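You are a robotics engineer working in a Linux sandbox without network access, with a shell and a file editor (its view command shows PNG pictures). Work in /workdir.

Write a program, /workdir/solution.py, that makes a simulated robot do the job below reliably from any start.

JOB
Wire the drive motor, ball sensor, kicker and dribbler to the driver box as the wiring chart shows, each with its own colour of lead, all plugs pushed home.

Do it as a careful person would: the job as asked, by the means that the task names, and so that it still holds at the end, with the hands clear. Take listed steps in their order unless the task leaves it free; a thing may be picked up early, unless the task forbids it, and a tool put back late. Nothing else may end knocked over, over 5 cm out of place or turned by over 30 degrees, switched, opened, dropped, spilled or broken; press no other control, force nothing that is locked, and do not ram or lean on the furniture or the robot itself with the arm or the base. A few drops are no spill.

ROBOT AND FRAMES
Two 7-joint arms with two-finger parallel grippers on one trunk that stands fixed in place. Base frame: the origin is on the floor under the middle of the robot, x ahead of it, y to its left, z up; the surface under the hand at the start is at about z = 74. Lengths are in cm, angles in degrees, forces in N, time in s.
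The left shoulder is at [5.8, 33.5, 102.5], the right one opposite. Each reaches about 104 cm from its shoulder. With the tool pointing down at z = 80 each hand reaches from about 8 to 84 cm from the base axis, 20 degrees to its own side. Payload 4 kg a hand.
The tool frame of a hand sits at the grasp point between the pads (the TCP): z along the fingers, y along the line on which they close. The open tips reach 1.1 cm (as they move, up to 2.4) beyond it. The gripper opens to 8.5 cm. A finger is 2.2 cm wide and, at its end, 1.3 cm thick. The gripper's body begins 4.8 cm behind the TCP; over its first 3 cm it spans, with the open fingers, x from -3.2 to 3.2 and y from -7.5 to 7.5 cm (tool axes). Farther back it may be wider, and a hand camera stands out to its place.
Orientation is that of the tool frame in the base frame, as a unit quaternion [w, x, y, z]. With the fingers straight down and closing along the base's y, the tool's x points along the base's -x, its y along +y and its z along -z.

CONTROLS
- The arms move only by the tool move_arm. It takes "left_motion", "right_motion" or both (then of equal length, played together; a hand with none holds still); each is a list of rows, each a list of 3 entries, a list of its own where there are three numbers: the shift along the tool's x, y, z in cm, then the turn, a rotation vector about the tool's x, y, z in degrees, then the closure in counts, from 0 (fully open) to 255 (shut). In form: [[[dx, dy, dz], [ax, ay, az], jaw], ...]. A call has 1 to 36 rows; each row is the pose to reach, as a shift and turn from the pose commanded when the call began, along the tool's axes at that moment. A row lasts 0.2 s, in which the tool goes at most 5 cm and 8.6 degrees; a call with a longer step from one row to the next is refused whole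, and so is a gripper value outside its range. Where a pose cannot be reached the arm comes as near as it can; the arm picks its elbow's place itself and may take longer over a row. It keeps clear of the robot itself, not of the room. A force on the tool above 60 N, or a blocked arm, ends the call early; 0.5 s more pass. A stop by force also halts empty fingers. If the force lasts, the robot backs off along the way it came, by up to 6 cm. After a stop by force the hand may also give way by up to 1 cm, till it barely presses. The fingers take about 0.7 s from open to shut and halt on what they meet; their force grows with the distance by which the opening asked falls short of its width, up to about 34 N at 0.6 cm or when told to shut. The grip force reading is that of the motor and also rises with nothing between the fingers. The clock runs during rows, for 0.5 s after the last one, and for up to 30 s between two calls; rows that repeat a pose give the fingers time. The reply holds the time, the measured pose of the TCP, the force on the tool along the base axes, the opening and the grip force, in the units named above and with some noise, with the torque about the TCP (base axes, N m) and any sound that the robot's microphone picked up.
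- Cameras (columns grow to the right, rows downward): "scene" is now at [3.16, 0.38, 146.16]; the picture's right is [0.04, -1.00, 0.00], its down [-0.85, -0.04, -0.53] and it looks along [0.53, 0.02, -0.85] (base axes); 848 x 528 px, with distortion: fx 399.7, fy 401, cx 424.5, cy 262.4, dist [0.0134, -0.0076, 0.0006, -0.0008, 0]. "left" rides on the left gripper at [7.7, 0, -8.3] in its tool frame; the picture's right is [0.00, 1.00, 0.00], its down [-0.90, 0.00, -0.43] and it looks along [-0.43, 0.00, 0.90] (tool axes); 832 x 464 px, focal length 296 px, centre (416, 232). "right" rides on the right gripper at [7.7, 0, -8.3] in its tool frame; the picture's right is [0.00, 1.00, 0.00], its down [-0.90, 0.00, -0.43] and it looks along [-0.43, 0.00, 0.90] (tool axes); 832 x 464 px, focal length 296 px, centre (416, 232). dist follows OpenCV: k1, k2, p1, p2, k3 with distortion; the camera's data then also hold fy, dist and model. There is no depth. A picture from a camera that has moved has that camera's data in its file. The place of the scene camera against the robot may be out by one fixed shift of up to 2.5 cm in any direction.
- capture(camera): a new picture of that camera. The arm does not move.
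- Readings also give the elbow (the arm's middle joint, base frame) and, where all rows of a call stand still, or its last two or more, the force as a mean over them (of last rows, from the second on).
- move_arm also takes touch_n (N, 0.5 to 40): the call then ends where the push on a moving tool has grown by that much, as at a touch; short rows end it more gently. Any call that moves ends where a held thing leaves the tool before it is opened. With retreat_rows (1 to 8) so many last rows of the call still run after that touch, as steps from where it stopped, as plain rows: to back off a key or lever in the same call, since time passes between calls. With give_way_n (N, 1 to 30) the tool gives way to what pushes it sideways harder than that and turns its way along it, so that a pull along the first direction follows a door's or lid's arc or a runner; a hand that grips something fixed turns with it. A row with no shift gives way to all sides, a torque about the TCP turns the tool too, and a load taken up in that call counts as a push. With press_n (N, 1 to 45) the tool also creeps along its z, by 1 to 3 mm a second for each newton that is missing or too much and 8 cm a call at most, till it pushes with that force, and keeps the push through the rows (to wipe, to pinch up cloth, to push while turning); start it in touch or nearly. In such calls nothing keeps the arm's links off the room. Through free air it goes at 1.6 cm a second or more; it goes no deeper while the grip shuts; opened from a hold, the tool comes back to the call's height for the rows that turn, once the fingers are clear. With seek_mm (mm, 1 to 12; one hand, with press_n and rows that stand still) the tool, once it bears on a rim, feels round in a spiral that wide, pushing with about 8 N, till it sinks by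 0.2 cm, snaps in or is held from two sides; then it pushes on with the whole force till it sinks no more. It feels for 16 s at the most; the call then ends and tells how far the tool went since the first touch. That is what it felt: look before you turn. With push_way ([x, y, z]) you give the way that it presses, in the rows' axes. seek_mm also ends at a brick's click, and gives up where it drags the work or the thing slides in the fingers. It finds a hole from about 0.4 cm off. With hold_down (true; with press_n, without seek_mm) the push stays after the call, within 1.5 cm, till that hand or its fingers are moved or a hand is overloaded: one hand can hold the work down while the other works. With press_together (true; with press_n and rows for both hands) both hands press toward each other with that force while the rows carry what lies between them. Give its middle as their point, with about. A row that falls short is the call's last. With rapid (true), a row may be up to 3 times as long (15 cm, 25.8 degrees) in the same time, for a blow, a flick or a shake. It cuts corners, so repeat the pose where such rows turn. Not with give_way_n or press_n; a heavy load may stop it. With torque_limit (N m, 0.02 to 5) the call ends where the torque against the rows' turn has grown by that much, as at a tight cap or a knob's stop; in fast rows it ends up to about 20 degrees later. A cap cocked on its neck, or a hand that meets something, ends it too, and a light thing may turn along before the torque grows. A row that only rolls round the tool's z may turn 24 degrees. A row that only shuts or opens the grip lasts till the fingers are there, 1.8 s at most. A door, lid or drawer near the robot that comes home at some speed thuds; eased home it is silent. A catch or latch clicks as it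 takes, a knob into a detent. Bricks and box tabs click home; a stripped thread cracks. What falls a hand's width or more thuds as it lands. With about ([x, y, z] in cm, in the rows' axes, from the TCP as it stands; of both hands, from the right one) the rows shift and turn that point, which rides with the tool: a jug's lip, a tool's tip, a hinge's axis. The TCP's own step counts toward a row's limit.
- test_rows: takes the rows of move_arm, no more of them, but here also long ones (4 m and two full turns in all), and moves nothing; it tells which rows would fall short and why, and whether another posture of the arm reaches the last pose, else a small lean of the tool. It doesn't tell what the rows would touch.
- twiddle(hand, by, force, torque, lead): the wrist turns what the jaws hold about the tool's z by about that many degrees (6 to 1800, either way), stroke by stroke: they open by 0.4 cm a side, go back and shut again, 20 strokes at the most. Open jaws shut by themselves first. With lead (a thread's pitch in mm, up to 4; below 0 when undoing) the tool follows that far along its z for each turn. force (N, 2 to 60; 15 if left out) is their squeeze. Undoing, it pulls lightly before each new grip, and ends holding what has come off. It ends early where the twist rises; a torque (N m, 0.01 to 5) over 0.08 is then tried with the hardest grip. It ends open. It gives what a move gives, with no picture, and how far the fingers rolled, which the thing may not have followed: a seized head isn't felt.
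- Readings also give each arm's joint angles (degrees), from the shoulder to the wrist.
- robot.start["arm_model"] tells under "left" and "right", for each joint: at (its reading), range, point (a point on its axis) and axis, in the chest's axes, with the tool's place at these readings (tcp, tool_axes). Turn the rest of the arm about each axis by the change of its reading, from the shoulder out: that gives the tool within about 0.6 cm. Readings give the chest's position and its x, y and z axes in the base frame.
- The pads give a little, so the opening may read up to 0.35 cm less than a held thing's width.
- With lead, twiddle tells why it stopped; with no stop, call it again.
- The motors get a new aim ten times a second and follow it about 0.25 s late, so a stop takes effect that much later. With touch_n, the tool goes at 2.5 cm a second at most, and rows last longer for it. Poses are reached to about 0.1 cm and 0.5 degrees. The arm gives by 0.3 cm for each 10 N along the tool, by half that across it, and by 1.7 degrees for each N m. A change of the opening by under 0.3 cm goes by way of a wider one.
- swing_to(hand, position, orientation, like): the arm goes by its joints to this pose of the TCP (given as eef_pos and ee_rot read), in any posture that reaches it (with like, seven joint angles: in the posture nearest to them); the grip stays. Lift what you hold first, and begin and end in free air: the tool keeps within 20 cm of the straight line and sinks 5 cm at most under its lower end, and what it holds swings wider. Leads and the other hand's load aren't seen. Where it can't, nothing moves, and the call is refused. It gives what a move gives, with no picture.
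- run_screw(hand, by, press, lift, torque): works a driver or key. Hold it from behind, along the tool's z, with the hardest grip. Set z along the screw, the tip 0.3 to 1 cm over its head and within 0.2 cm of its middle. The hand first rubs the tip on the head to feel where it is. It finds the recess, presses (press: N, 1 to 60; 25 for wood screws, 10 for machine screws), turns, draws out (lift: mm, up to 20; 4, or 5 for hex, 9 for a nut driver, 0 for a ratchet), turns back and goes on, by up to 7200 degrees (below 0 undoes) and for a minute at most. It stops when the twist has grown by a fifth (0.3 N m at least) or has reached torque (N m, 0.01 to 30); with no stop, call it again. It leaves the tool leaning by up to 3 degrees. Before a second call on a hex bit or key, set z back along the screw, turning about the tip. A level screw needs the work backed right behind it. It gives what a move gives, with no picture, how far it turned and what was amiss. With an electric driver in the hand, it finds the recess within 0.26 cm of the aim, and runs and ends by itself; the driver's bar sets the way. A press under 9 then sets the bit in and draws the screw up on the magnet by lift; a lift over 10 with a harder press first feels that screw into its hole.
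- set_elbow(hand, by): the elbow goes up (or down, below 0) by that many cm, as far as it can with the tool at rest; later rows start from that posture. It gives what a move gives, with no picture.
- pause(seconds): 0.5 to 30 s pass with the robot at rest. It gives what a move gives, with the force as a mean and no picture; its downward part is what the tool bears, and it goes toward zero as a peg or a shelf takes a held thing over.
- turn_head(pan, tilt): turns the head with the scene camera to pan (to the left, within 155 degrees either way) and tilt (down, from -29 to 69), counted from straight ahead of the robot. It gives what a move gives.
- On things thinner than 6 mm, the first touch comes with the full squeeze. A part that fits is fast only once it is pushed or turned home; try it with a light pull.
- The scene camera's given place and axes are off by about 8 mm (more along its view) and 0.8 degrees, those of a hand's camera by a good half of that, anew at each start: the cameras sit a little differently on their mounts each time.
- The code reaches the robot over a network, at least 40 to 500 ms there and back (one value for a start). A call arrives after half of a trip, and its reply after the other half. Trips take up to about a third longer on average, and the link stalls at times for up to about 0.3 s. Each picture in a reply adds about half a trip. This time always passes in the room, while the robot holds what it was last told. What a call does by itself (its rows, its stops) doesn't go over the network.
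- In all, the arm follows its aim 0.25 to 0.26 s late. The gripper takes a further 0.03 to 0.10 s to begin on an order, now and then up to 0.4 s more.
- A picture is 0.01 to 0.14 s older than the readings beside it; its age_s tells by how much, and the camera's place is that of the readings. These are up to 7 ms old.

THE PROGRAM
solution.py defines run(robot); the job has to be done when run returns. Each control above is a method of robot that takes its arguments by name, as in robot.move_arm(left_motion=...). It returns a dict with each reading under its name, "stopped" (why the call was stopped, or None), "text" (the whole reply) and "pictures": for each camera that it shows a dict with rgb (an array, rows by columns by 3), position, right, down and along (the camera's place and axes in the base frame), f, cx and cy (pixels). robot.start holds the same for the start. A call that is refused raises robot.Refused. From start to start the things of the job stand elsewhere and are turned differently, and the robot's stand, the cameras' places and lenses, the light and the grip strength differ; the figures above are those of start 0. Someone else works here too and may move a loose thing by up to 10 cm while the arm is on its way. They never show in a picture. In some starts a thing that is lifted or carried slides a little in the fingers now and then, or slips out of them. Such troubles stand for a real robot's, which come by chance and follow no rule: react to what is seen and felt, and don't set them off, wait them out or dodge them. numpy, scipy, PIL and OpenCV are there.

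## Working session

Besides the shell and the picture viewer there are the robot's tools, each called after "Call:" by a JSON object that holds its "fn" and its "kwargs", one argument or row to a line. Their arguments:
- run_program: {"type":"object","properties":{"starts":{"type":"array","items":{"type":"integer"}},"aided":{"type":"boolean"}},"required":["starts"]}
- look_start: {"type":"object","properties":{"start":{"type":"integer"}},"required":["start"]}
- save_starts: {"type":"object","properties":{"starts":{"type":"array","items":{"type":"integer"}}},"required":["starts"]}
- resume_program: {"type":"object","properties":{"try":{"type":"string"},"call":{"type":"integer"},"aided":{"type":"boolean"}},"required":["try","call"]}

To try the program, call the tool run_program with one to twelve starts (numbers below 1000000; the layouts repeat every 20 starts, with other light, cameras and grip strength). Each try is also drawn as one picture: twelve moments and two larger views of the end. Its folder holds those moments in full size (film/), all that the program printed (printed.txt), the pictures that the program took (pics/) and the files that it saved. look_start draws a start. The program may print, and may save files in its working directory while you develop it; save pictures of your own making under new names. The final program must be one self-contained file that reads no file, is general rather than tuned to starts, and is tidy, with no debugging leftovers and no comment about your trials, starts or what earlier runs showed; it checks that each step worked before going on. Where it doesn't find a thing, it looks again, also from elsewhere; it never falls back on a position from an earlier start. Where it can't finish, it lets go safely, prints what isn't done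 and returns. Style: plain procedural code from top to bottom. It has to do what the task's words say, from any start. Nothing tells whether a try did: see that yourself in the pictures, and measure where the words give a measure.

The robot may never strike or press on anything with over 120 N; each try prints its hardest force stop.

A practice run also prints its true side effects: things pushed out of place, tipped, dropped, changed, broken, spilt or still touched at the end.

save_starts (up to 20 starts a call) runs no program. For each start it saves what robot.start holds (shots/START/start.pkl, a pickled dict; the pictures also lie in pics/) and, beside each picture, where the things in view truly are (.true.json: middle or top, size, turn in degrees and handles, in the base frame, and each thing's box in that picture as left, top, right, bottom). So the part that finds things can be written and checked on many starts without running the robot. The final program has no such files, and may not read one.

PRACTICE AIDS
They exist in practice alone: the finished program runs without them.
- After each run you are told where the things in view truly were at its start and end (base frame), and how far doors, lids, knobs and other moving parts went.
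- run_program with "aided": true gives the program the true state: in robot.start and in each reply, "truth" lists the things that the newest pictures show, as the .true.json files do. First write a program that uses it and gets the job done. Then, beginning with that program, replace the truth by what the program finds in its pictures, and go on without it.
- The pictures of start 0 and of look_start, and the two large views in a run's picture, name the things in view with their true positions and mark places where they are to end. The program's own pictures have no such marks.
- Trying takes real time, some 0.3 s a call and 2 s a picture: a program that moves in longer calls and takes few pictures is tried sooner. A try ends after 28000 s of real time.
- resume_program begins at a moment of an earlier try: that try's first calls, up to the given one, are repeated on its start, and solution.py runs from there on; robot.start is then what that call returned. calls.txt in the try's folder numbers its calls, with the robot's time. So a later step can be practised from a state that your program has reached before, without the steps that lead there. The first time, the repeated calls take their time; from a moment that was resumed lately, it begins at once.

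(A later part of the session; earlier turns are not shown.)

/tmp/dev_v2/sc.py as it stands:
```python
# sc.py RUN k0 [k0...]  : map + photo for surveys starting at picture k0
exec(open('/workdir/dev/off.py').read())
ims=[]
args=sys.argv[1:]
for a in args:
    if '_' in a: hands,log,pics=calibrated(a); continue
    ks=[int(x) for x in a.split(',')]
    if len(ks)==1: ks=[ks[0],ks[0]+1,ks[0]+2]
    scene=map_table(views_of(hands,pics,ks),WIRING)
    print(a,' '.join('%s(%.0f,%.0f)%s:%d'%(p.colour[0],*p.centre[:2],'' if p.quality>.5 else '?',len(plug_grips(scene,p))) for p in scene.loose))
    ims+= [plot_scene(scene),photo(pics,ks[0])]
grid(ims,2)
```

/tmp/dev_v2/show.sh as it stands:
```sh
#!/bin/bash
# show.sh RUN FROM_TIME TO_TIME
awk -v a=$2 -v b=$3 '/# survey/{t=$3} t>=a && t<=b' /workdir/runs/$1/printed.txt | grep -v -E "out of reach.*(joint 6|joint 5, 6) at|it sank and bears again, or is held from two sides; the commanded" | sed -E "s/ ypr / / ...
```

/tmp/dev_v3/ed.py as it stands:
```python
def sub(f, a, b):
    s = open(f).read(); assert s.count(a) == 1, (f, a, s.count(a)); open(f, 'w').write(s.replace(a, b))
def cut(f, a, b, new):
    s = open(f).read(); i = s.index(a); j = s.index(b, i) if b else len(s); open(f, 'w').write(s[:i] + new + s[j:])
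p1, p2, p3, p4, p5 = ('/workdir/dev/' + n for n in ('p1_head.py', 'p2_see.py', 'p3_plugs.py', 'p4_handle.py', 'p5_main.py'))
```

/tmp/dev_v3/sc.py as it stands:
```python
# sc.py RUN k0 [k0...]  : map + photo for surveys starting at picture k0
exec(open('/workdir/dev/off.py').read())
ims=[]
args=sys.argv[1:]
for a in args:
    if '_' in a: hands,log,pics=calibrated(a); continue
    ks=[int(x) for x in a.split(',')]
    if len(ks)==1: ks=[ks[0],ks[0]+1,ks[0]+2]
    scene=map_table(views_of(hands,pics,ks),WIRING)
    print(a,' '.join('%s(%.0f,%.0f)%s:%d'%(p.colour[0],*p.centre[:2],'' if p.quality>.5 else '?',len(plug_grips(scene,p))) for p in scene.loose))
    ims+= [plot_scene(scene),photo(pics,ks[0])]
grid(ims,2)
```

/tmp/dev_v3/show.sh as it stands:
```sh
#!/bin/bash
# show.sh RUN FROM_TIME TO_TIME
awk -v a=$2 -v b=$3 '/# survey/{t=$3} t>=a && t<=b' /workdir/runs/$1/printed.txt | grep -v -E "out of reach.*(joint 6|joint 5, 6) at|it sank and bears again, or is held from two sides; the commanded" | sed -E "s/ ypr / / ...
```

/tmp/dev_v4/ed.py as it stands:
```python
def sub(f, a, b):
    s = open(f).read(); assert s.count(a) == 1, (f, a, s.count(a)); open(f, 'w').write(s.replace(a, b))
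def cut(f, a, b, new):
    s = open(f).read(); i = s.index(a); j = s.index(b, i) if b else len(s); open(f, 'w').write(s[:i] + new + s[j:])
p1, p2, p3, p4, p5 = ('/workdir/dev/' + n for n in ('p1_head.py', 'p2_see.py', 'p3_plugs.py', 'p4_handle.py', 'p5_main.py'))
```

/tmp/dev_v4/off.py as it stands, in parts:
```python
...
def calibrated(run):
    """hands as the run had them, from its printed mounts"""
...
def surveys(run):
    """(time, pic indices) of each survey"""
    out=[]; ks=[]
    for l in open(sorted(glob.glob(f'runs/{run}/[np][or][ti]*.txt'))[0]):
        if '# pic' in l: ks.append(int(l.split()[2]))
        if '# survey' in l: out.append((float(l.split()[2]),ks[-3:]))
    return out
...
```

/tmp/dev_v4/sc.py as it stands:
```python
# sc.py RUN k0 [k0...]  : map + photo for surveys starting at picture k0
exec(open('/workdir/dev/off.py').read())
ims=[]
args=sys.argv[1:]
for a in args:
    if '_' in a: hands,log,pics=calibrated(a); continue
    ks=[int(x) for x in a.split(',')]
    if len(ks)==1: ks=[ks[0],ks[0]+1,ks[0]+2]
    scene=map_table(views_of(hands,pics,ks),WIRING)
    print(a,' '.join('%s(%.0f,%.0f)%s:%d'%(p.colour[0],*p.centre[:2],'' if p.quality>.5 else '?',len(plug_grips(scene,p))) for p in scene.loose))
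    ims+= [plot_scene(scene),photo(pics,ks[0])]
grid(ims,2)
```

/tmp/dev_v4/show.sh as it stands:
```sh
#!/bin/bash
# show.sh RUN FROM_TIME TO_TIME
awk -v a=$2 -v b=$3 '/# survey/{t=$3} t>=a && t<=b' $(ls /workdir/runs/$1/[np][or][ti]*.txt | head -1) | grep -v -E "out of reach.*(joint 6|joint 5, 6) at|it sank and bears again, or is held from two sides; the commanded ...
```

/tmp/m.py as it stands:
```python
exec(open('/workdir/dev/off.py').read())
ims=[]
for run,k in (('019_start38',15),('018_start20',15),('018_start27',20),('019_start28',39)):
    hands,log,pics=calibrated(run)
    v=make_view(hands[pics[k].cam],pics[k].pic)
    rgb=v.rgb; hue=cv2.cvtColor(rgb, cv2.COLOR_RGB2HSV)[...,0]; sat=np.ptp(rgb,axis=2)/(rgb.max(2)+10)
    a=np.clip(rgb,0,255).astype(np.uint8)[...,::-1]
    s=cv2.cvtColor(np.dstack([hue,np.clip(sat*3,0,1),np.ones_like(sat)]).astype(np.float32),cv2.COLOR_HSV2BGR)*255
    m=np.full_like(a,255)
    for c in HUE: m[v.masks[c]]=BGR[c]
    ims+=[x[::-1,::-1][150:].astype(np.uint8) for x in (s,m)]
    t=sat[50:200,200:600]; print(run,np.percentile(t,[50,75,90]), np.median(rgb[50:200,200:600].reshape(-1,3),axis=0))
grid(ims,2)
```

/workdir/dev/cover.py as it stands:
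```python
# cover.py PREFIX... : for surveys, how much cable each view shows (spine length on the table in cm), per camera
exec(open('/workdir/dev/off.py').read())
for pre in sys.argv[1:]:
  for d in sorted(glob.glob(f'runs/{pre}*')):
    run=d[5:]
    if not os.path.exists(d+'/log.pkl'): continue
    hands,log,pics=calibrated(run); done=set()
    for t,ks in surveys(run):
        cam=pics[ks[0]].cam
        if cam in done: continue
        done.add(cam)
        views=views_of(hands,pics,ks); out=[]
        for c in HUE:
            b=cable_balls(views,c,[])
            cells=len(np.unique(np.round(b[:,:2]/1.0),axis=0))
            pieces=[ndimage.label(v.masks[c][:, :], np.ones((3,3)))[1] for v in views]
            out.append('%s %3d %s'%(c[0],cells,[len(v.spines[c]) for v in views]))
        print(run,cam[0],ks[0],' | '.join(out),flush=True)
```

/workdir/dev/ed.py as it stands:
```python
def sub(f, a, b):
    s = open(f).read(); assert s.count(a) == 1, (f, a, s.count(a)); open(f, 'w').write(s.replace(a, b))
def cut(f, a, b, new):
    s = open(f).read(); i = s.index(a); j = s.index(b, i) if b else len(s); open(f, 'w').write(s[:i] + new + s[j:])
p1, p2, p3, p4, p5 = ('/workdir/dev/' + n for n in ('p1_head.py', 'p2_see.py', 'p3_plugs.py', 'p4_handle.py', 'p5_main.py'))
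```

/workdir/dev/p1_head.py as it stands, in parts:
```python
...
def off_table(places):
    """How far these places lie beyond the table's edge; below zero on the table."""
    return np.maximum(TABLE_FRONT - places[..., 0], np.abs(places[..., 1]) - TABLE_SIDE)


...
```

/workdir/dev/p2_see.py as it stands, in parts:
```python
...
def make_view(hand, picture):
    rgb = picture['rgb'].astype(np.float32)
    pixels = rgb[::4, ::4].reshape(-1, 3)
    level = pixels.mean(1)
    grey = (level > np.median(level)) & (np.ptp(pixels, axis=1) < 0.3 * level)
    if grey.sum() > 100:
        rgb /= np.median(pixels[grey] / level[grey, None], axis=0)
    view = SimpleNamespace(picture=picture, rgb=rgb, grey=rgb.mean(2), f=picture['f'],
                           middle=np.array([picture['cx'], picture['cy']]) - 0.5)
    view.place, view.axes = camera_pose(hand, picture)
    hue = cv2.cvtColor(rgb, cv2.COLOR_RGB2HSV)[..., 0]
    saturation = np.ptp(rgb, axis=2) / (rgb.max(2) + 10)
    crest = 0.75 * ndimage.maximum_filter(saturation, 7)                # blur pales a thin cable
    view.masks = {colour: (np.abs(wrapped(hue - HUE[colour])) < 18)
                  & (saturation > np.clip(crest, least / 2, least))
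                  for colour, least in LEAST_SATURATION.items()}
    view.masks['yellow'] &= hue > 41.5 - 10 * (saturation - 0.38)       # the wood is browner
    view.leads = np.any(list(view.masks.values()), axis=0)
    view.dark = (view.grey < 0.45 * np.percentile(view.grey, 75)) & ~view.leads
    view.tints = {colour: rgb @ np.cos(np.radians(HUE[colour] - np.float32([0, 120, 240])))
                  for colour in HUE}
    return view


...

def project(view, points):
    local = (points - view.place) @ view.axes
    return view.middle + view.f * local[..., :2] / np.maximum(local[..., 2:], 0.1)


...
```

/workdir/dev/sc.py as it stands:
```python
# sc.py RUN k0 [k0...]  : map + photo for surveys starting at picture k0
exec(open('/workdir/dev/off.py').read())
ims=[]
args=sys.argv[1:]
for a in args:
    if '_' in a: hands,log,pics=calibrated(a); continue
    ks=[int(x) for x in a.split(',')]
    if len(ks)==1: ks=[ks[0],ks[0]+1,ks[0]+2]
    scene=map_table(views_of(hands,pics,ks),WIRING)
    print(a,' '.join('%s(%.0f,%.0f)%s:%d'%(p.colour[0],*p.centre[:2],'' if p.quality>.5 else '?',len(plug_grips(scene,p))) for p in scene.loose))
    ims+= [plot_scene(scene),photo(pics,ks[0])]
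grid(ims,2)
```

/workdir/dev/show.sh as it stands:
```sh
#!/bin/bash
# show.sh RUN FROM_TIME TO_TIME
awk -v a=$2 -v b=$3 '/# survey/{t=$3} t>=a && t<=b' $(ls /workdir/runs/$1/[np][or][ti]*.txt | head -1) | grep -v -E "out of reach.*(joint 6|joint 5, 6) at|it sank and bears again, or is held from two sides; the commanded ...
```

View /workdir/v/a.png

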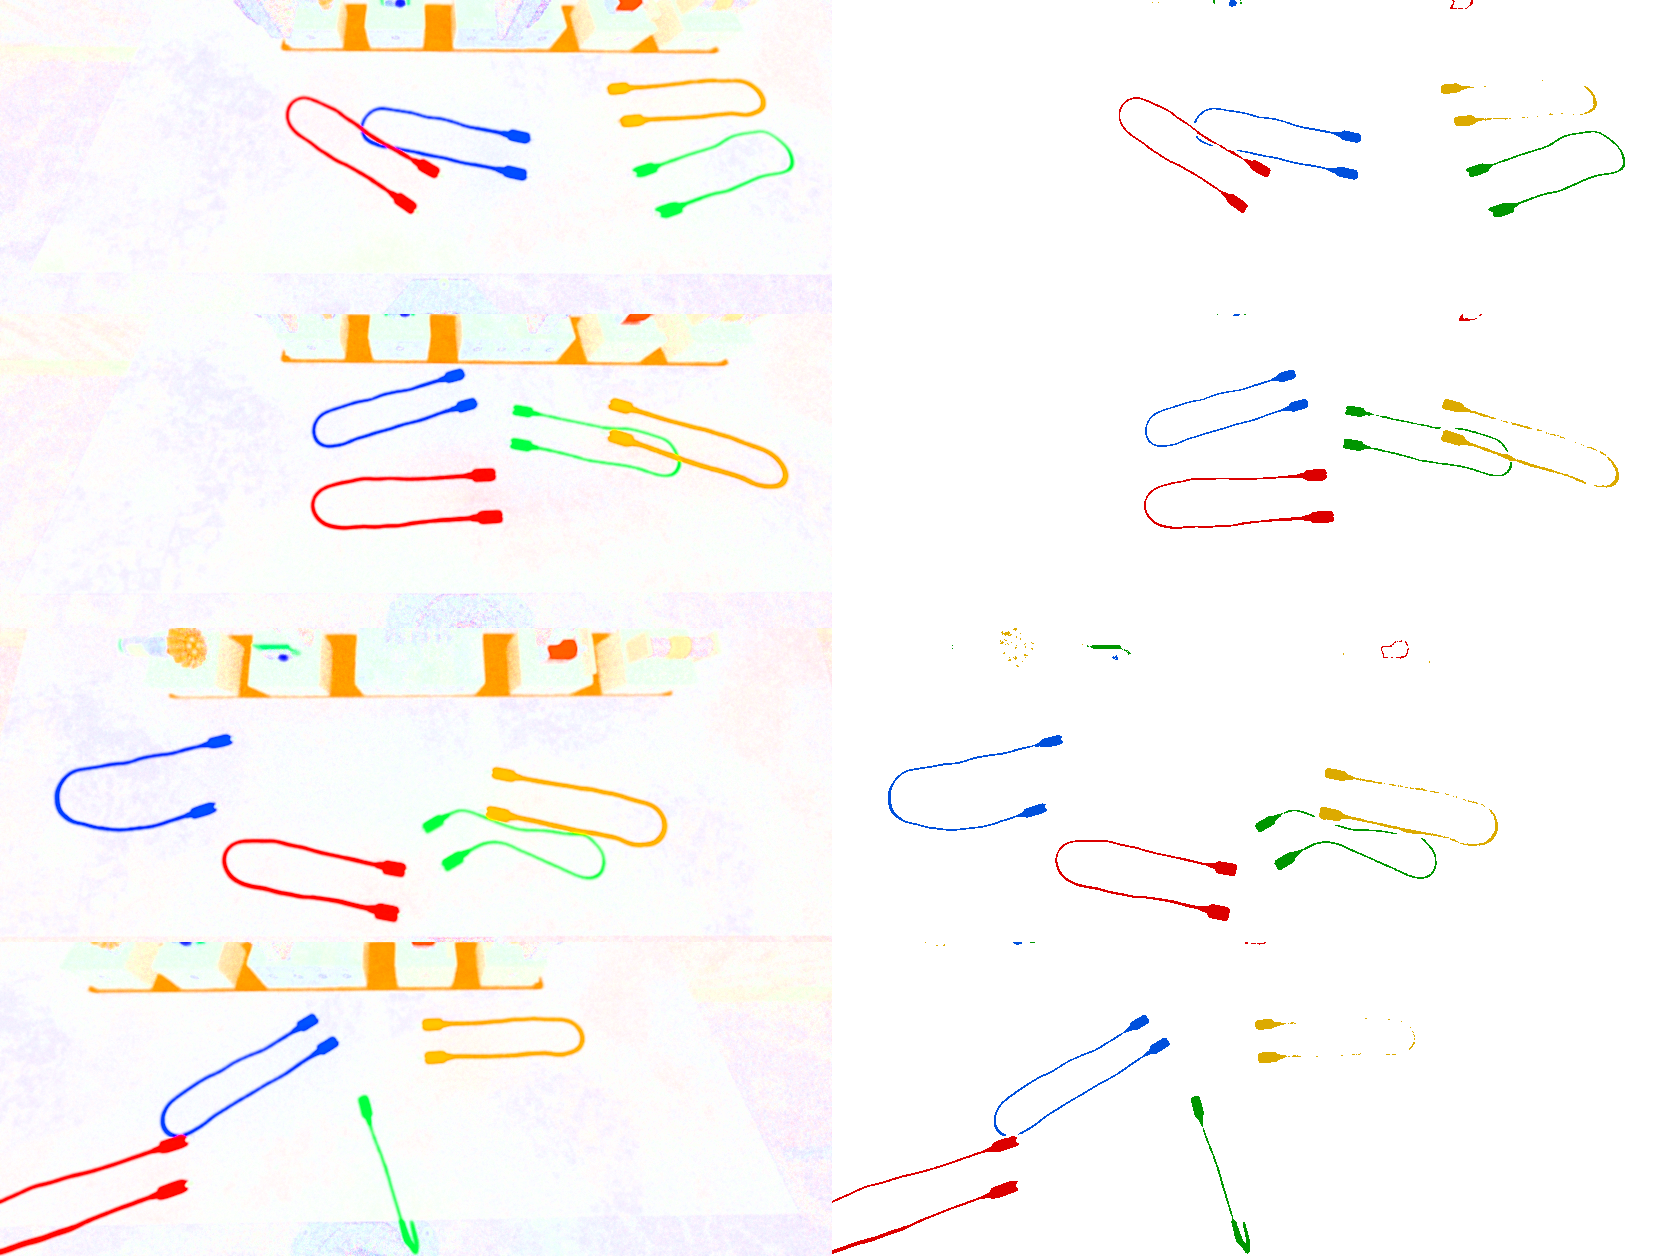

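```bash
cd /workdir && cat > /tmp/m2.py <<'EOF'
exec(open('/workdir/dev/off.py').read())
for d in sorted(glob.glob('runs/01[89]*')):
    run=d[5:]
    hands,log,pics=calibrated(run); done=set(); out=[]
    for t,ks in surveys(run):
        k=ks[0]
        if pics[k].cam in done: continue
        done.add(pics[k].cam)
        v=make_view(hands[pics[k].cam],pics[k].pic)
        rgb=v.rgb; hue=cv2.cvtColor(rgb, cv2.COLOR_RGB2HSV)[...,0]; sat=np.ptp(rgb,axis=2)/(rgb.max(2)+10)
        px=np.dstack(np.meshgrid(np.arange(832),np.arange(464))); rays=np.dstack([(px-v.middle)/v.f,np.ones((464,832))])@v.axes.T
        hit=v.place+rays*(0.5-v.place[2])/rays[...,2:].clip(-9,-.01)
        m=(hue>20)&(hue<70)&(sat>np.clip(.75*ndimage.maximum_filter(sat,7),.175,.35))
        a=m&(hit[...,0]<-2)&(off_table(hit)<0); b=m&(hit[...,0]>-1)&(hit[...,0]<1)&(abs(hit[...,1])<36); c=m&(hit[...,0]<-2)&(off_table(hit)>0)
        out.append('Y %s W %s off %d'%(np.percentile(hue[a],[1,10,50]).round(1),np.percentile(hue[b],[50,90]).round(1),c.sum()))
    print(run,*out,sep='  |  ')
EOF
python3 /tmp/m2.py
```

```text
018_start20  |  Y [38.7 40.3 42.6] W [35.2 37.7] off 0  |  Y [38.7 42.1 45.8] W [34.4 37.6] off 0
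018_start22  |  Y [39.4 41.  43.1] W [36.  38.4] off 0  |  Y [39.5 41.8 44.7] W [35.4 38.4] off 0
018_start23  |  Y [39.5 42.1 44.8] W [35.6 41.7] off 0  |  Y [40.5 41.3 42.4] W [36.4 46.1] off 0
018_start24  |  Y [38.6 39.9 41.8] W [35.7 37.7] off 0  |  Y [39.8 42.2 45.2] W [35.8 37.9] off 0
018_start26  |  Y [41.8 43.4 45.2] W [35.  38.5] off 0  |  Y [40.8 43.4 46.2] W [35.9 39.3] off 0
018_start27  |  Y [39.8 42.2 44.7] W [35.7 38. ] off 0  |  Y [39.4 40.5 42.6] W [35.5 37.7] off 0
018_start29  |  Y [39.8 41.8 44.1] W [36.  39.2] off 0  |  Y [40.2 42.  44.2] W [36.2 39. ] off 0
018_start31  |  Y [40.9 42.5 44.6] W [36.1 38.3] off 0  |  Y [41.4 43.2 45.2] W [36.1 38.1] off 0
018_start32  |  Y [38.2 39.9 42.1] W [35.4 37.6] off 0  |  Y [39.8 41.3 43. ] W [35.7 38. ] off 0
018_start33  |  Y [39.7 42.1 45.3] W [37.1 45.9] off 0  |  Y [39.1 40.8 43.5] W [35.3 37.9] off 0
018_start34  |  Y [38.  40.5 43.7] W [35.4 38. ] off 0  |  Y [38.8 40.6 43.2] W [35.5 37.8] off 0
018_start35  |  Y [39.2 40.8 42.9] W [35.7 38.5] off 0  |  Y [39.9 42.7 45.2] W [36.2 38.3] off 0
019_start21  |  Y [40.7 42.3 44. ] W [35.5 37.6] off 0  |  Y [41.5 43.5 46.2] W [35.3 37.6] off 0
019_start25  |  Y [39.1 40.4 42. ] W [35.9 37.8] off 0  |  Y [40.7 42.2 44. ] W [35.7 37.9] off 0
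019_start28  |  Y [38.4 39.6 41.2] W [35.5 38.4] off 0  |  Y [40.9 42.1 43.8] W [36.  38.4] off 0
019_start30  |  Y [38.4 40.7 43.9] W [34.5 38.3] off 0  |  Y [39.9 41.6 43.5] W [35.7 38.3] off 0
019_start36  |  Y [39.6 40.8 43.3] W [36.3 38.9] off 0  |  Y [39.2 40.3 42.6] W [36.4 38.9] off 0
019_start38  |  Y [38.4 39.6 41.9] W [35.  38.3] off 0  |  Y [40.6 43.6 46.3] W [35.  38.6] off 0
```

```bash
cd /workdir && cat > /tmp/e3.py <<'EOF'
exec(open('/workdir/dev/ed.py').read())
sub(p2, '''    view.masks['yellow'] &= hue > 41.5 - 10 * (saturation - 0.38)       # the wood is browner
''', '''    wood_hue = np.where(rig_side(view), 45.3 - 10 * saturation, 36)     # the rig's board is brown
    view.masks['yellow'] &= hue > wood_hue
''')
sub(p2, '''def project(view, points):''', '''def rig_side(view):
    """The pixels that look past the front edge of the rig's board."""
    rows, columns = np.indices(view.grey.shape) - view.middle[::-1, None, None]
    right, down, along = [view.place[2], 0, -1.5 - view.place[0]] @ view.axes
    return right * columns + down * rows + along * view.f > 0


def project(view, points):''')
EOF
python3 /tmp/e3.py && python3 /tmp/m.py && python3 dev/cover.py 019_start28 019_start38 018_start20 018_start27 | cut -c1-170
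```

```text
019_start38 [0.01 0.01 0.02] [176.02 176.05 175.96]
018_start20 [0.01 0.01 0.02] [159.68 159.16 159.16]
018_start27 [0.01 0.01 0.06] [167.69 168.32 168.  ]
019_start28 [0.01 0.01 0.01] [187.15 186.48 187.32]
019_start28 r 15 r  63 [622, 536, 708] | y  59 [672, 456, 578] | b  68 [703, 714, 606] | g  71 [816, 723, 827]
019_start28 l 31 r  64 [462, 358, 598] | y  59 [587, 467, 589] | b  69 [570, 653, 507] | g  37 [437, 479, 473]
019_start38 r 15 r  69 [600, 464, 408] | y  63 [449, 403, 415] | b  61 [503, 461, 614] | g  62 [627, 618, 680]
019_start38 l 23 r  69 [453, 366, 371] | y  64 [383, 371, 320] | b  66 [367, 335, 484] | g  67 [498, 482, 482]
018_start20 r 15 r  56 [703, 623, 683] | y  64 [522, 475, 549] | b  69 [584, 722, 719] | g  64 [583, 733, 779]
018_start20 l 19 r  59 [508, 444, 504] | y  64 [497, 565, 553] | b  65 [424, 553, 372] | g  63 [535, 650, 788]
018_start27 r 15 r  60 [489, 348, 432] | y  62 [458, 363, 443] | b  70 [532, 395, 467] | g  62 [603, 582, 794]
018_start27 l 19 r  60 [749, 602, 514] | y  60 [502, 380, 558] | b  65 [654, 744, 547] | g  60 [659, 845, 832]
```

```bash
cd /workdir && dev/show.sh 019_start36 1130 1620 | grep -v "^      [rby]" | cut -c1-200 | head -90
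```

```text
  # survey 1137.0 {1: -0.01, 2: -0.01, 4: -0.0, 5: -0.0, 6: -0.0} 
      green [-16.88, -2.28, 1.23] [120.5, 3.6, -2.4] q 0.31
  # order ['green', 'red'] []
drag green with the left hand None
  # step False 26.25 [-17.27, -16.65, 2.37] [159.54, 0.0, 0.0] [-17.27, 11.35, 2.37] 0.0 [[-1.41, -1.83], [-21.13, 20.98]]
(p96 c536)   # cable grip [-17.46, -16.58, 2.37] [155.01, 0.0, 0.0] 1.01 11
  # stopped 541 stopped in row 10 (left hand): the force on the tool changed by as much as was asked; the commanded pose now l
  # down [0.16, 0.01, 0.04] [0.1, 0.9, 0.2]
  # first 0.57 1.5 [-0.9, 0.6, 0.0]
  # gap 0.37 [-0.6, 0.1, 0.4]
  # dragged True [-17.43, 11.46, 4.85] 0.32 [1.1, -0.3, 0.4]
(p97 c552) (p98 c554) (p99 c556)   # survey 1203.2 {1: -0.01, 2: 0.01, 4: 0.22, 5: -0.01, 6: -0.0} 
      green [-15.6, 7.28, 0.96] [92.8, 3.7, -0.8] q 0.95
  # order ['green', 'red'] [('green', 'red')]
push_again green with the left hand 4
  # step False 6.25 [-2.14, -1.75, 6.11] [-0.63, 9.72, 0.0] [-1.6, -1.8, 6.25]  
(p100 c559)   # close green [-1.62, -1.76, 4.27] [-1.0, 0.2, -0.7] q 0.86 green [-1.62, -1.76, 4.27] ypr [-1.3, 0.1, -0.2] q 1.00
  # grip {[-2.15, -1.75, 6.11], [-1.25, 9.94, 0.0], 2.4, 0.39, 0.27
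  # down [0.01, 0.08, 0.01] [-0.1, -0.4, -0.3]
  # first 1.5 0.1 [0.4, -0.3, 1.3]
  # gap 1.43 [0.0, -2.7, -0.3]
  #    press 0.21 [0.51, -3.04, -0.18]
  #    press 0.22 [-3.22, -1.04, 0.79]
  #    press 0.21 [-5.56, 0.81, 2.98]
  #    press 0.15 [-9.05, 1.35, 0.73]
  #    press -0.06 [-8.92, -0.04, -0.04]
  #    press -0.06 [-13.7, 0.09, 1.53]
  #    press -0.06 [-17.51, 2.51, 2.39]
  #    press -0.06 [-21.39, 2.47, 0.18]
  #    press -0.06 [-21.73, 1.87, -0.08]
  #    press -0.07 [-19.37, -0.08, -0.6]
  #    press -0.07 [-22.1, -0.33, -1.47]
  #    press -0.07 [-23.57, 1.58, 1.9]
(p101 c584)   # seat 4 green [-1.37, -1.81, 4.25] [0.2, -0.1, 1.0] q 1.00
(p102 c587) (p103 c589) (p104 c591)   # survey 1255.7 {1: -0.03, 2: -0.02, 4: 0.0, 5: -0.0, 6: -0.01} 
      green [-15.62, 7.31, 0.87] [92.5, 5.6, 0.1] q 0.97
  # order ['green', 'red'] [('green', 'red')]
plug_in green with the right hand 7
  # step True 14.39 [-15.61, 6.97, 2.75] [92.52, 4.36, 0.0] [-1.6, -30.0, 6.25]  
(p105 c601)   # close green [-15.63, 7.29, 0.92] [92.9, 5.0, 12.6] q 0.75 green [-15.64, 7.3, 0.93] ypr [93.4, 5.1, 15.7] q 0.95
  # grip {[-15.62, 6.94, 2.8], [93.44, 4.89, 0.0], 2.0, 0.48, 0.4
  # down [0.22, -0.09, -0.04] [-0.2, 0.1, -1.1]
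  # first 1.95 8.1 [0.3, 0.0, 0.0]
  # FAILED
(p106 c611) (p107 c613) (p108 c615)   # survey 1300.7 {1: -0.01, 2: -0.0, 4: 0.01, 5: 0.01, 6: -0.0} 
      green [-15.38, 7.25, 0.96] [93.4, 6.5, -1.3] q 0.94
  # order ['green', 'red'] [('green', 'red')]
plug_in green with the right hand 7
  # step True 16.89 [-15.36, 6.94, 2.84] [93.37, 3.53, 0.0] [-1.6, -30.0, 6.25]  
(p109 c620)   # close green [-15.38, 7.24, 0.96] [93.3, 8.5, -6.1] q 0.73 green [-15.35, 7.28, 0.96] ypr [92.8, 8.7, -9.7] q 0.75
  # grip {[-15.33, 7.03, 2.85], [92.81, 1.31, 0.0], 2.4, 0.55, 0.24
  # down [-0.11, 0.05, 0.02] [-0.2, -1.0, -0.4]
  # first 1.94 7.8 [-0.4, 0.4, -0.2]
  # FAILED
(p110 c631) (p111 c633) (p112 c635)   # survey 1342.4 {1: 0.0, 2: 0.01, 4: -0.0, 5: 0.01, 6: 0.01} 
      green [-15.38, 7.26, 0.94] [93.2, 5.0, -1.3] q 0.95
  # order ['green', 'red'] [('green', 'red')]
plug_in green with the right hand 7
  # step True 19.75 [-15.36, 6.9, 2.81] [93.2, 4.96, 0.0] [-1.6, -30.0, 6.25]  
(p113 c640)   # close green [-15.38, 7.27, 0.95] [93.0, 7.2, -6.1] q 0.75 green [-15.36, 7.34, 0.95] ypr [92.5, 7.5, -9.9] q 0.75
  # grip {[-15.34, 7.06, 2.84], [92.51, 2.51, 0.0], 3.0, 0.34, 0.23
  # down [0.06, -0.14, -0.07] [0.2, -0.2, -0.7]
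  # first 1.97 9.8 [0.1, -0.5, 0.9]
  # FAILED
(p114 c651) (p115 c653) (p116 c655)   # survey 1383.2 {1: 0.03, 2: 0.02, 4: 0.03, 5: 0.03, 6: 0.01} 
      green [-15.32, 7.23, 1.01] [92.6, 6.0, -0.5] q 0.92
  # order ['green', 'red'] [('green', 'red')]
plug_in green with the right hand 7
  # step True 22.68 [-15.3, 6.9, 2.9] [92.59, 3.99, 0.0] [-1.6, -30.0, 6.25]  
(p117 c660)   # close green [-15.31, 7.22, 0.99] [92.6, 9.0, -5.5] q 0.81 green [-15.27, 7.27, 0.99] ypr [91.8, 9.3, -9.4] q 0.77
  # grip {[-15.27, 7.05, 2.89], [91.81, 0.72, 0.0], 3.0, 0.41, 0.0
  # down [-0.01, 0.17, 0.13] [-0.5, 0.3, -0.4]
  # first 1.98 10.3 [0.3, 0.3, 0.2]
  # FAILED
(p118 c671) (p119 c673) (p120 c676)   # survey 1428.2 {1: 0.01, 2: 0.0, 4: 0.01, 5: 0.01, 6: 0.02} 
      green [-15.26, 7.24, 0.89] [92.0, 6.2, -0.6] q 0.96
  # order ['green', 'red'] [('green', 'red')]
plug_in green with the right hand 7
  # step True 25.29 [-15.25, 6.92, 2.77] [91.99, 3.84, 0.0] [-1.6, -30.0, 6.25]  
(p121 c681)   # close green [-15.26, 7.27, 0.91] [91.6, 8.1, 0.5] q 0.79 green [-15.26, 7.28, 0.91] ypr [92.0, 8.5, 0.9] q 0.45
  # FAILED
(p122 c685) (p123 c687) (p124 c689)   # survey 1455.0 {1: 0.0, 2: 0.01, 4: 0.01, 5: 0.01, 6: 0.01} 
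      green [-15.26, 7.25, 0.9] [91.9, 6.1, -1.4] q 0.93
  # order ['green', 'red'] [('green', 'red')]
plug_in green with the right hand 7
  # step True 28.25 [-15.25, 6.92, 2.78] [91.93, 3.86, 0.0] [-1.6, -30.0, 6.25]  
(p125 c694)   # close green [-15.26, 7.25, 0.94] [91.7, 7.6, -0.2] q 0.75 green [-15.26, 7.29, 0.93] ypr [91.9, 8.0, 0.2] q 0.34
  # FAILED
(p126 c698) (p127 c700) (p128 c702)   # survey 1480.9 {1: -0.0, 2: 0.0, 4: 0.01, 5: -0.0, 6: 0.0} 
      green [-15.26, 7.22, 0.98] [91.8, 4.7, -1.2] q 0.93
```

```bash
cd /workdir && dev/show.sh 019_start38 620 960 | grep -v "^      [rgy]" | grep -v "press\|stopped.*row 10" | cut -c1-170 | head -60; echo; dev/show.sh 019_start30 900 1090 | grep -v "^      [rg]" | grep -v "stopped.*row 10"| cut -c1-170 | head -60
```

```text
  # survey 640.8 {2: -0.12, 5: -0.1} 
      blue [-32.38, 8.66, 2.17] [-14.4, 0.5, 6.2] q 0.06 
  # order ['blue', 'yellow', 'green', 'red'] []
drag blue with the right hand None
  # step True 6.72 [-5.16, 5.44, 5.98] [0.69, 12.0, 0.0] [-8.16, 0.24, 5.98] 12.0 [[-4.96, 2.16], [-33.52, 9.09]]
(p54 c268)   # cable grip [-5.64, 5.44, 5.72] [-1.84, 0.0, 0.0] 0.93 1
  # down [0.01, -0.02, -0.12] [0.1, 0.9, -0.6]
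  # first 0.54 0.0 [0.2, -0.5, -0.1]
  # gap 0.29 [-0.2, 0.2, 0.2]
  # stopped 274 stopped in row 2 (right hand): the force on the tool changed by as much as was asked; the commanded pose now l
  # dragged False [-5.71, 5.31, 6.6] 0.29 [1.5, -0.7, -3.6]
  # stopped 281 stopped in row 9 (right hand): the force on the tool changed by as much as was asked; the commanded pose now l
  # FAILED
(p55 c286) (p56 c288) (p57 c290)   # survey 686.7 {2: 0.12, 5: -0.12} 
      blue [-31.52, 8.49, 0.69] [92.4, -0.1, 2.7] q 0.13 
  # order ['blue', 'yellow', 'green', 'red'] []
drag blue with the left hand None
  # step True 6.59 [-5.31, 5.38, 5.42] [-1.72, 12.0, 0.0] [-7.31, 1.92, 5.42] 8.0 [[-3.99, 3.51], [-32.51, 8.81]]
(p58 c299)   # cable grip [-5.83, 5.33, 5.15] [-2.34, 0.0, 0.0] 0.81 1
  # down [0.04, 0.02, 0.02] [0.1, -0.2, -0.6]
  # first 0.61 0.1 [0.2, -0.6, 0.7]
  # gap 0.29 [0.5, 0.0, 0.8]
  # stopped 305 stopped in row 2 (left hand): the force on the tool changed by as much as was asked; the commanded pose now li
  # dragged False [-5.86, 4.86, 6.1] 0.29 [2.9, 0.1, -1.8]
  # stopped 312 stopped in row 6 (left hand): the force on the tool changed by as much as was asked; the commanded pose now li
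  # FAILED
(p59 c323) (p60 c325) (p61 c327)   # survey 751.9 {2: 0.3, 5: -0.06} 
      blue [-31.65, 1.62, 0.66] [-79.4, 0.4, 3.1] q 0.10 
  # order ['blue', 'yellow', 'green', 'red'] []
drag blue with the left hand None
  # step True -12.87 [-28.19, 8.54, 4.24] [17.02, 0.0, 0.0] [-7.41, 20.54, 4.24] 0.0 [[-1.7, 5.42], [-25.54, 14.16]]
(p62 c331)   # cable grip [-28.23, 8.53, 4.19] [17.1, 0.0, 0.0] 0.96 11
  # down [-0.11, 0.02, 0.02] [0.2, -0.3, -0.7]
  # first 0.56 0.1 [0.3, -0.9, 0.2]
  # gap 0.34 [0.1, -0.1, 0.6]
  # stopped 338 stopped in row 8 (left hand): the force on the tool changed by as much as was asked; the commanded pose now li
  # dragged False [-12.41, 17.8, 5.02] 0.34 [-1.0, 0.2, 0.3]
  # FAILED
(p63 c344) (p64 c346) (p65 c348)   # survey 800.6 {2: 0.27, 5: -0.07} 
      blue [-32.96, 14.87, 0.53] [176.0, -2.6, 2.3] q 0.16 
  # order ['blue', 'yellow', 'green', 'red'] []
drag blue with the left hand None
  # step True -11.41 [-28.12, 14.59, 3.15] [0.31, 0.0, 0.0] [-8.8, 19.76, 3.15] 0.0 [[-1.67, 5.41], [-26.26, 17.7]]
(p66 c352)   # cable grip [-28.26, 14.58, 3.12] [0.84, 0.0, 0.0] 1.09 12
  # down [0.09, -0.05, 0.06] [0.4, -0.3, 0.2]
  # first 0.55 0.1 [-0.1, 0.4, -0.7]
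  # gap 0.28 [-0.2, 0.4, -0.1]
  # stopped 359 stopped in row 7 (left hand): the force on the tool changed by as much as was asked; the commanded pose now li
  # dragged False [-13.77, 18.46, 4.35] 0.28 [-0.3, -1.0, 0.5]
  # FAILED
(p67 c365) (p68 c367) (p69 c369)   # survey 851.6 {2: 0.28, 5: -0.1} 
      blue [-33.01, 14.22, 0.54] [176.7, -3.3, 1.4] q 0.19 
  # order ['blue', 'yellow', 'green', 'red'] []
drag blue with the left hand None
  # step True -9.08 [-25.37, 14.16, 4.44] [-5.68, 0.0, 0.0] [-6.31, 25.16, 4.44] 0.0 [[-1.68, 5.4], [-26.21, 19.95]]
(p70 c374)   # cable grip [-25.39, 14.14, 4.49] [-5.73, 0.0, 0.0] 1.13 11
  # down [0.02, 0.06, 0.07] [-0.5, 0.9, -0.2]
  # first 0.49 0.1 [0.2, 0.2, -0.4]
  # gap 0.26 [0.8, 1.5, -0.5]
  # dragged True [-6.37, 25.09, 5.55] 0.26 [0.7, -1.0, 0.3]

  # survey 933.4 {1: -0.05, 2: 0.02, 6: -0.04} 
      yellow [-13.62, -14.47, 0.76] [-73.5, -2.0, 0.2] q 0.70 
  # order ['yellow', 'green', 'red'] [('yellow', 'green')]
drag yellow with the right hand None
  # step False 22.71 [-15.48, -8.16, 2.37] [-73.59, 0.0, 0.0] [-25.48, -8.16, 2.37] -20.0 [[-1.35, 17.0], [-24.78, -14.67]]
(p76 c423)   # cable grip [-15.52, -8.2, 2.37] [-73.44, 0.0, 0.0] 0.27 17
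  # down [-0.04, -0.02, -0.01] [0.0, -0.2, -0.8]
  # first 0.44 0.0 [0.3, 0.4, 0.7]
  # gap 0.24 [-0.8, -0.8, -0.3]
  # stopped 430 stopped in row 4 (right hand): the force on the tool changed by as much as was asked; the commanded pose now l
  # dragged False [-19.8, -8.2, 4.51] 0.24 [3.1, -0.9, 0.4]
  # FAILED
  # 435 heard: thud
(p77 c438) (p78 c440) (p79 c442)   # survey 985.9 {1: -0.08, 2: 0.06, 6: 0.26} 
      yellow [-17.75, -14.8, 0.71] [-83.9, -1.4, -1.7] q 1.00 
  # order ['yellow', 'green', 'red'] []
push_again blue with the right hand 6
  # step False 6.0 [-2.18, -16.96, 6.1] [-0.63, 9.94, 0.0] [-1.6, -17.0, 6.25]  
(p80 c446)   # close blue [-1.67, -16.95, 4.27] [-1.0, 0.3, -1.7] q 1.00 blue [-1.68, -16.94, 4.27] ypr [-1.2, 0.2, -1.5] q 1.00
  # grip {[-2.2, -16.93, 6.11], [-1.24, 9.82, 0.0], 3.0, 2.3, 0.0
  # down [-0.0, 0.05, 0.07] [-0.4, -0.1, 0.1]
  # first 1.52 0.1 [0.2, -0.2, 0.1]
  # gap 1.43 [0.9, 0.2, 0.6]
  #    press 0.3 [-0.25, 0.44, -0.14]
  #    press 0.29 [-3.75, -0.39, 0.7]
  #    press 0.27 [-8.51, -1.54, 0.46]
  #    press 0.03 [-8.75, -0.64, 0.48]
  #    press -0.06 [-11.44, -0.04, 1.19]
  #    press -0.06 [-16.46, -1.37, 2.47]
  #    press -0.06 [-19.74, -0.09, -0.52]
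  #    press -0.07 [-23.66, -0.78, 2.84]
  #    press -0.07 [-22.73, -0.67, 0.52]
  #    press -0.07 [-23.22, -0.56, 1.17]
  #    press -0.07 [-23.18, -0.81, -0.53]
(p81 c470)   # seat 6 blue [-1.37, -17.02, 4.25] [-0.1, -0.0, 0.5] q 1.00
(p82 c473) (p83 c475) (p84 c477)   # survey 1040.4 {1: -0.08, 2: 0.06, 6: -0.07} 
      yellow [-17.73, -14.81, 0.71] [-84.0, -1.0, -1.9] q 0.99 
  # order ['yellow', 'green', 'red'] []
plug_in yellow with the right hand 5
  # step False 12.83 [-17.79, -14.23, 2.65] [-83.97, 11.05, 0.0] [-1.6, -5.4, 6.25]  
(p85 c482)   # close yellow [-17.77, -14.8, 0.69] [-84.0, -0.8, -2.3] q 0.90 yellow [-17.82, -14.75, 0.7] ypr [-84.1, -0.9, -1.6] q 1.00
  # grip {[-17.88, -14.17, 2.65], [-84.06, 10.94, 0.0], 3.0, 0.62, 0.0
  # down [0.09, -0.03, -0.04] [0.0, -0.2, -0.1]
  # first 1.54 0.0 [0.1, 0.1, -0.3]
  # gap 1.4 [-0.2, 0.5, 0.0]
(p86 c492)   # hold [-0.31, -0.0, 2.17] 6.37 0.91 was [-0.17, -0.0, 1.99] 9.89
  # pushed 0.3 [-2.0, 0.1, -1.7] 
  #    press 0.3 [-0.29, -0.19, 0.59]
  #    press 0.31 [-5.35, -0.33, 1.29]
  #    press 0.3 [-9.49, -2.17, 2.79]
  #    press 0.3 [-12.43, -1.22, 1.69]
  #    press 0.29 [-17.63, -2.21, 2.59]
  #    press 0.27 [-20.29, -0.77, 1.64]
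  #    press 0.19 [-19.61, -1.0, -0.36]
  # 503 heard: snap
  #    press -0.03 [-19.51, 0.19, -0.64]
  #    press -0.09 [-23.43, -0.72, 0.46]
  #    press -0.09 [-23.89, -0.92, 0.67]
  #    press -0.09 [-23.92, -0.65, 0.45]
(p87 c512)   # seat 5 yellow [-1.43, -5.44, 4.25] [0.5, -0.0, 1.0] q 1.00
```

```bash
cd /workdir && python3 dev/sc.py 019_start38 51 63 019_start30 69 73 77
```

```text
51 r(-18,31):57 r(-12,28):57 y(-17,-41):0 b(-32,9)?:57 g(-24,-19):57 g(-19,-17):57
63 r(-12,27):57 r(-18,31):57 y(-17,-41):2 b(-33,15)?:0 g(-24,-19):57 g(-19,-17):57
69 r(-24,16):57 r(-19,20):57 y(-10,-18):0 g(-28,-1):57 g(-17,-1):0
73 r(-24,16):57 r(-19,19):57 y(-14,-14):0 g(-26,-2):57 g(-15,-4):0
77 r(-24,16):60 r(-19,20):57 y(-18,-15):53 g(-26,-2):57 g(-18,-4):0
```

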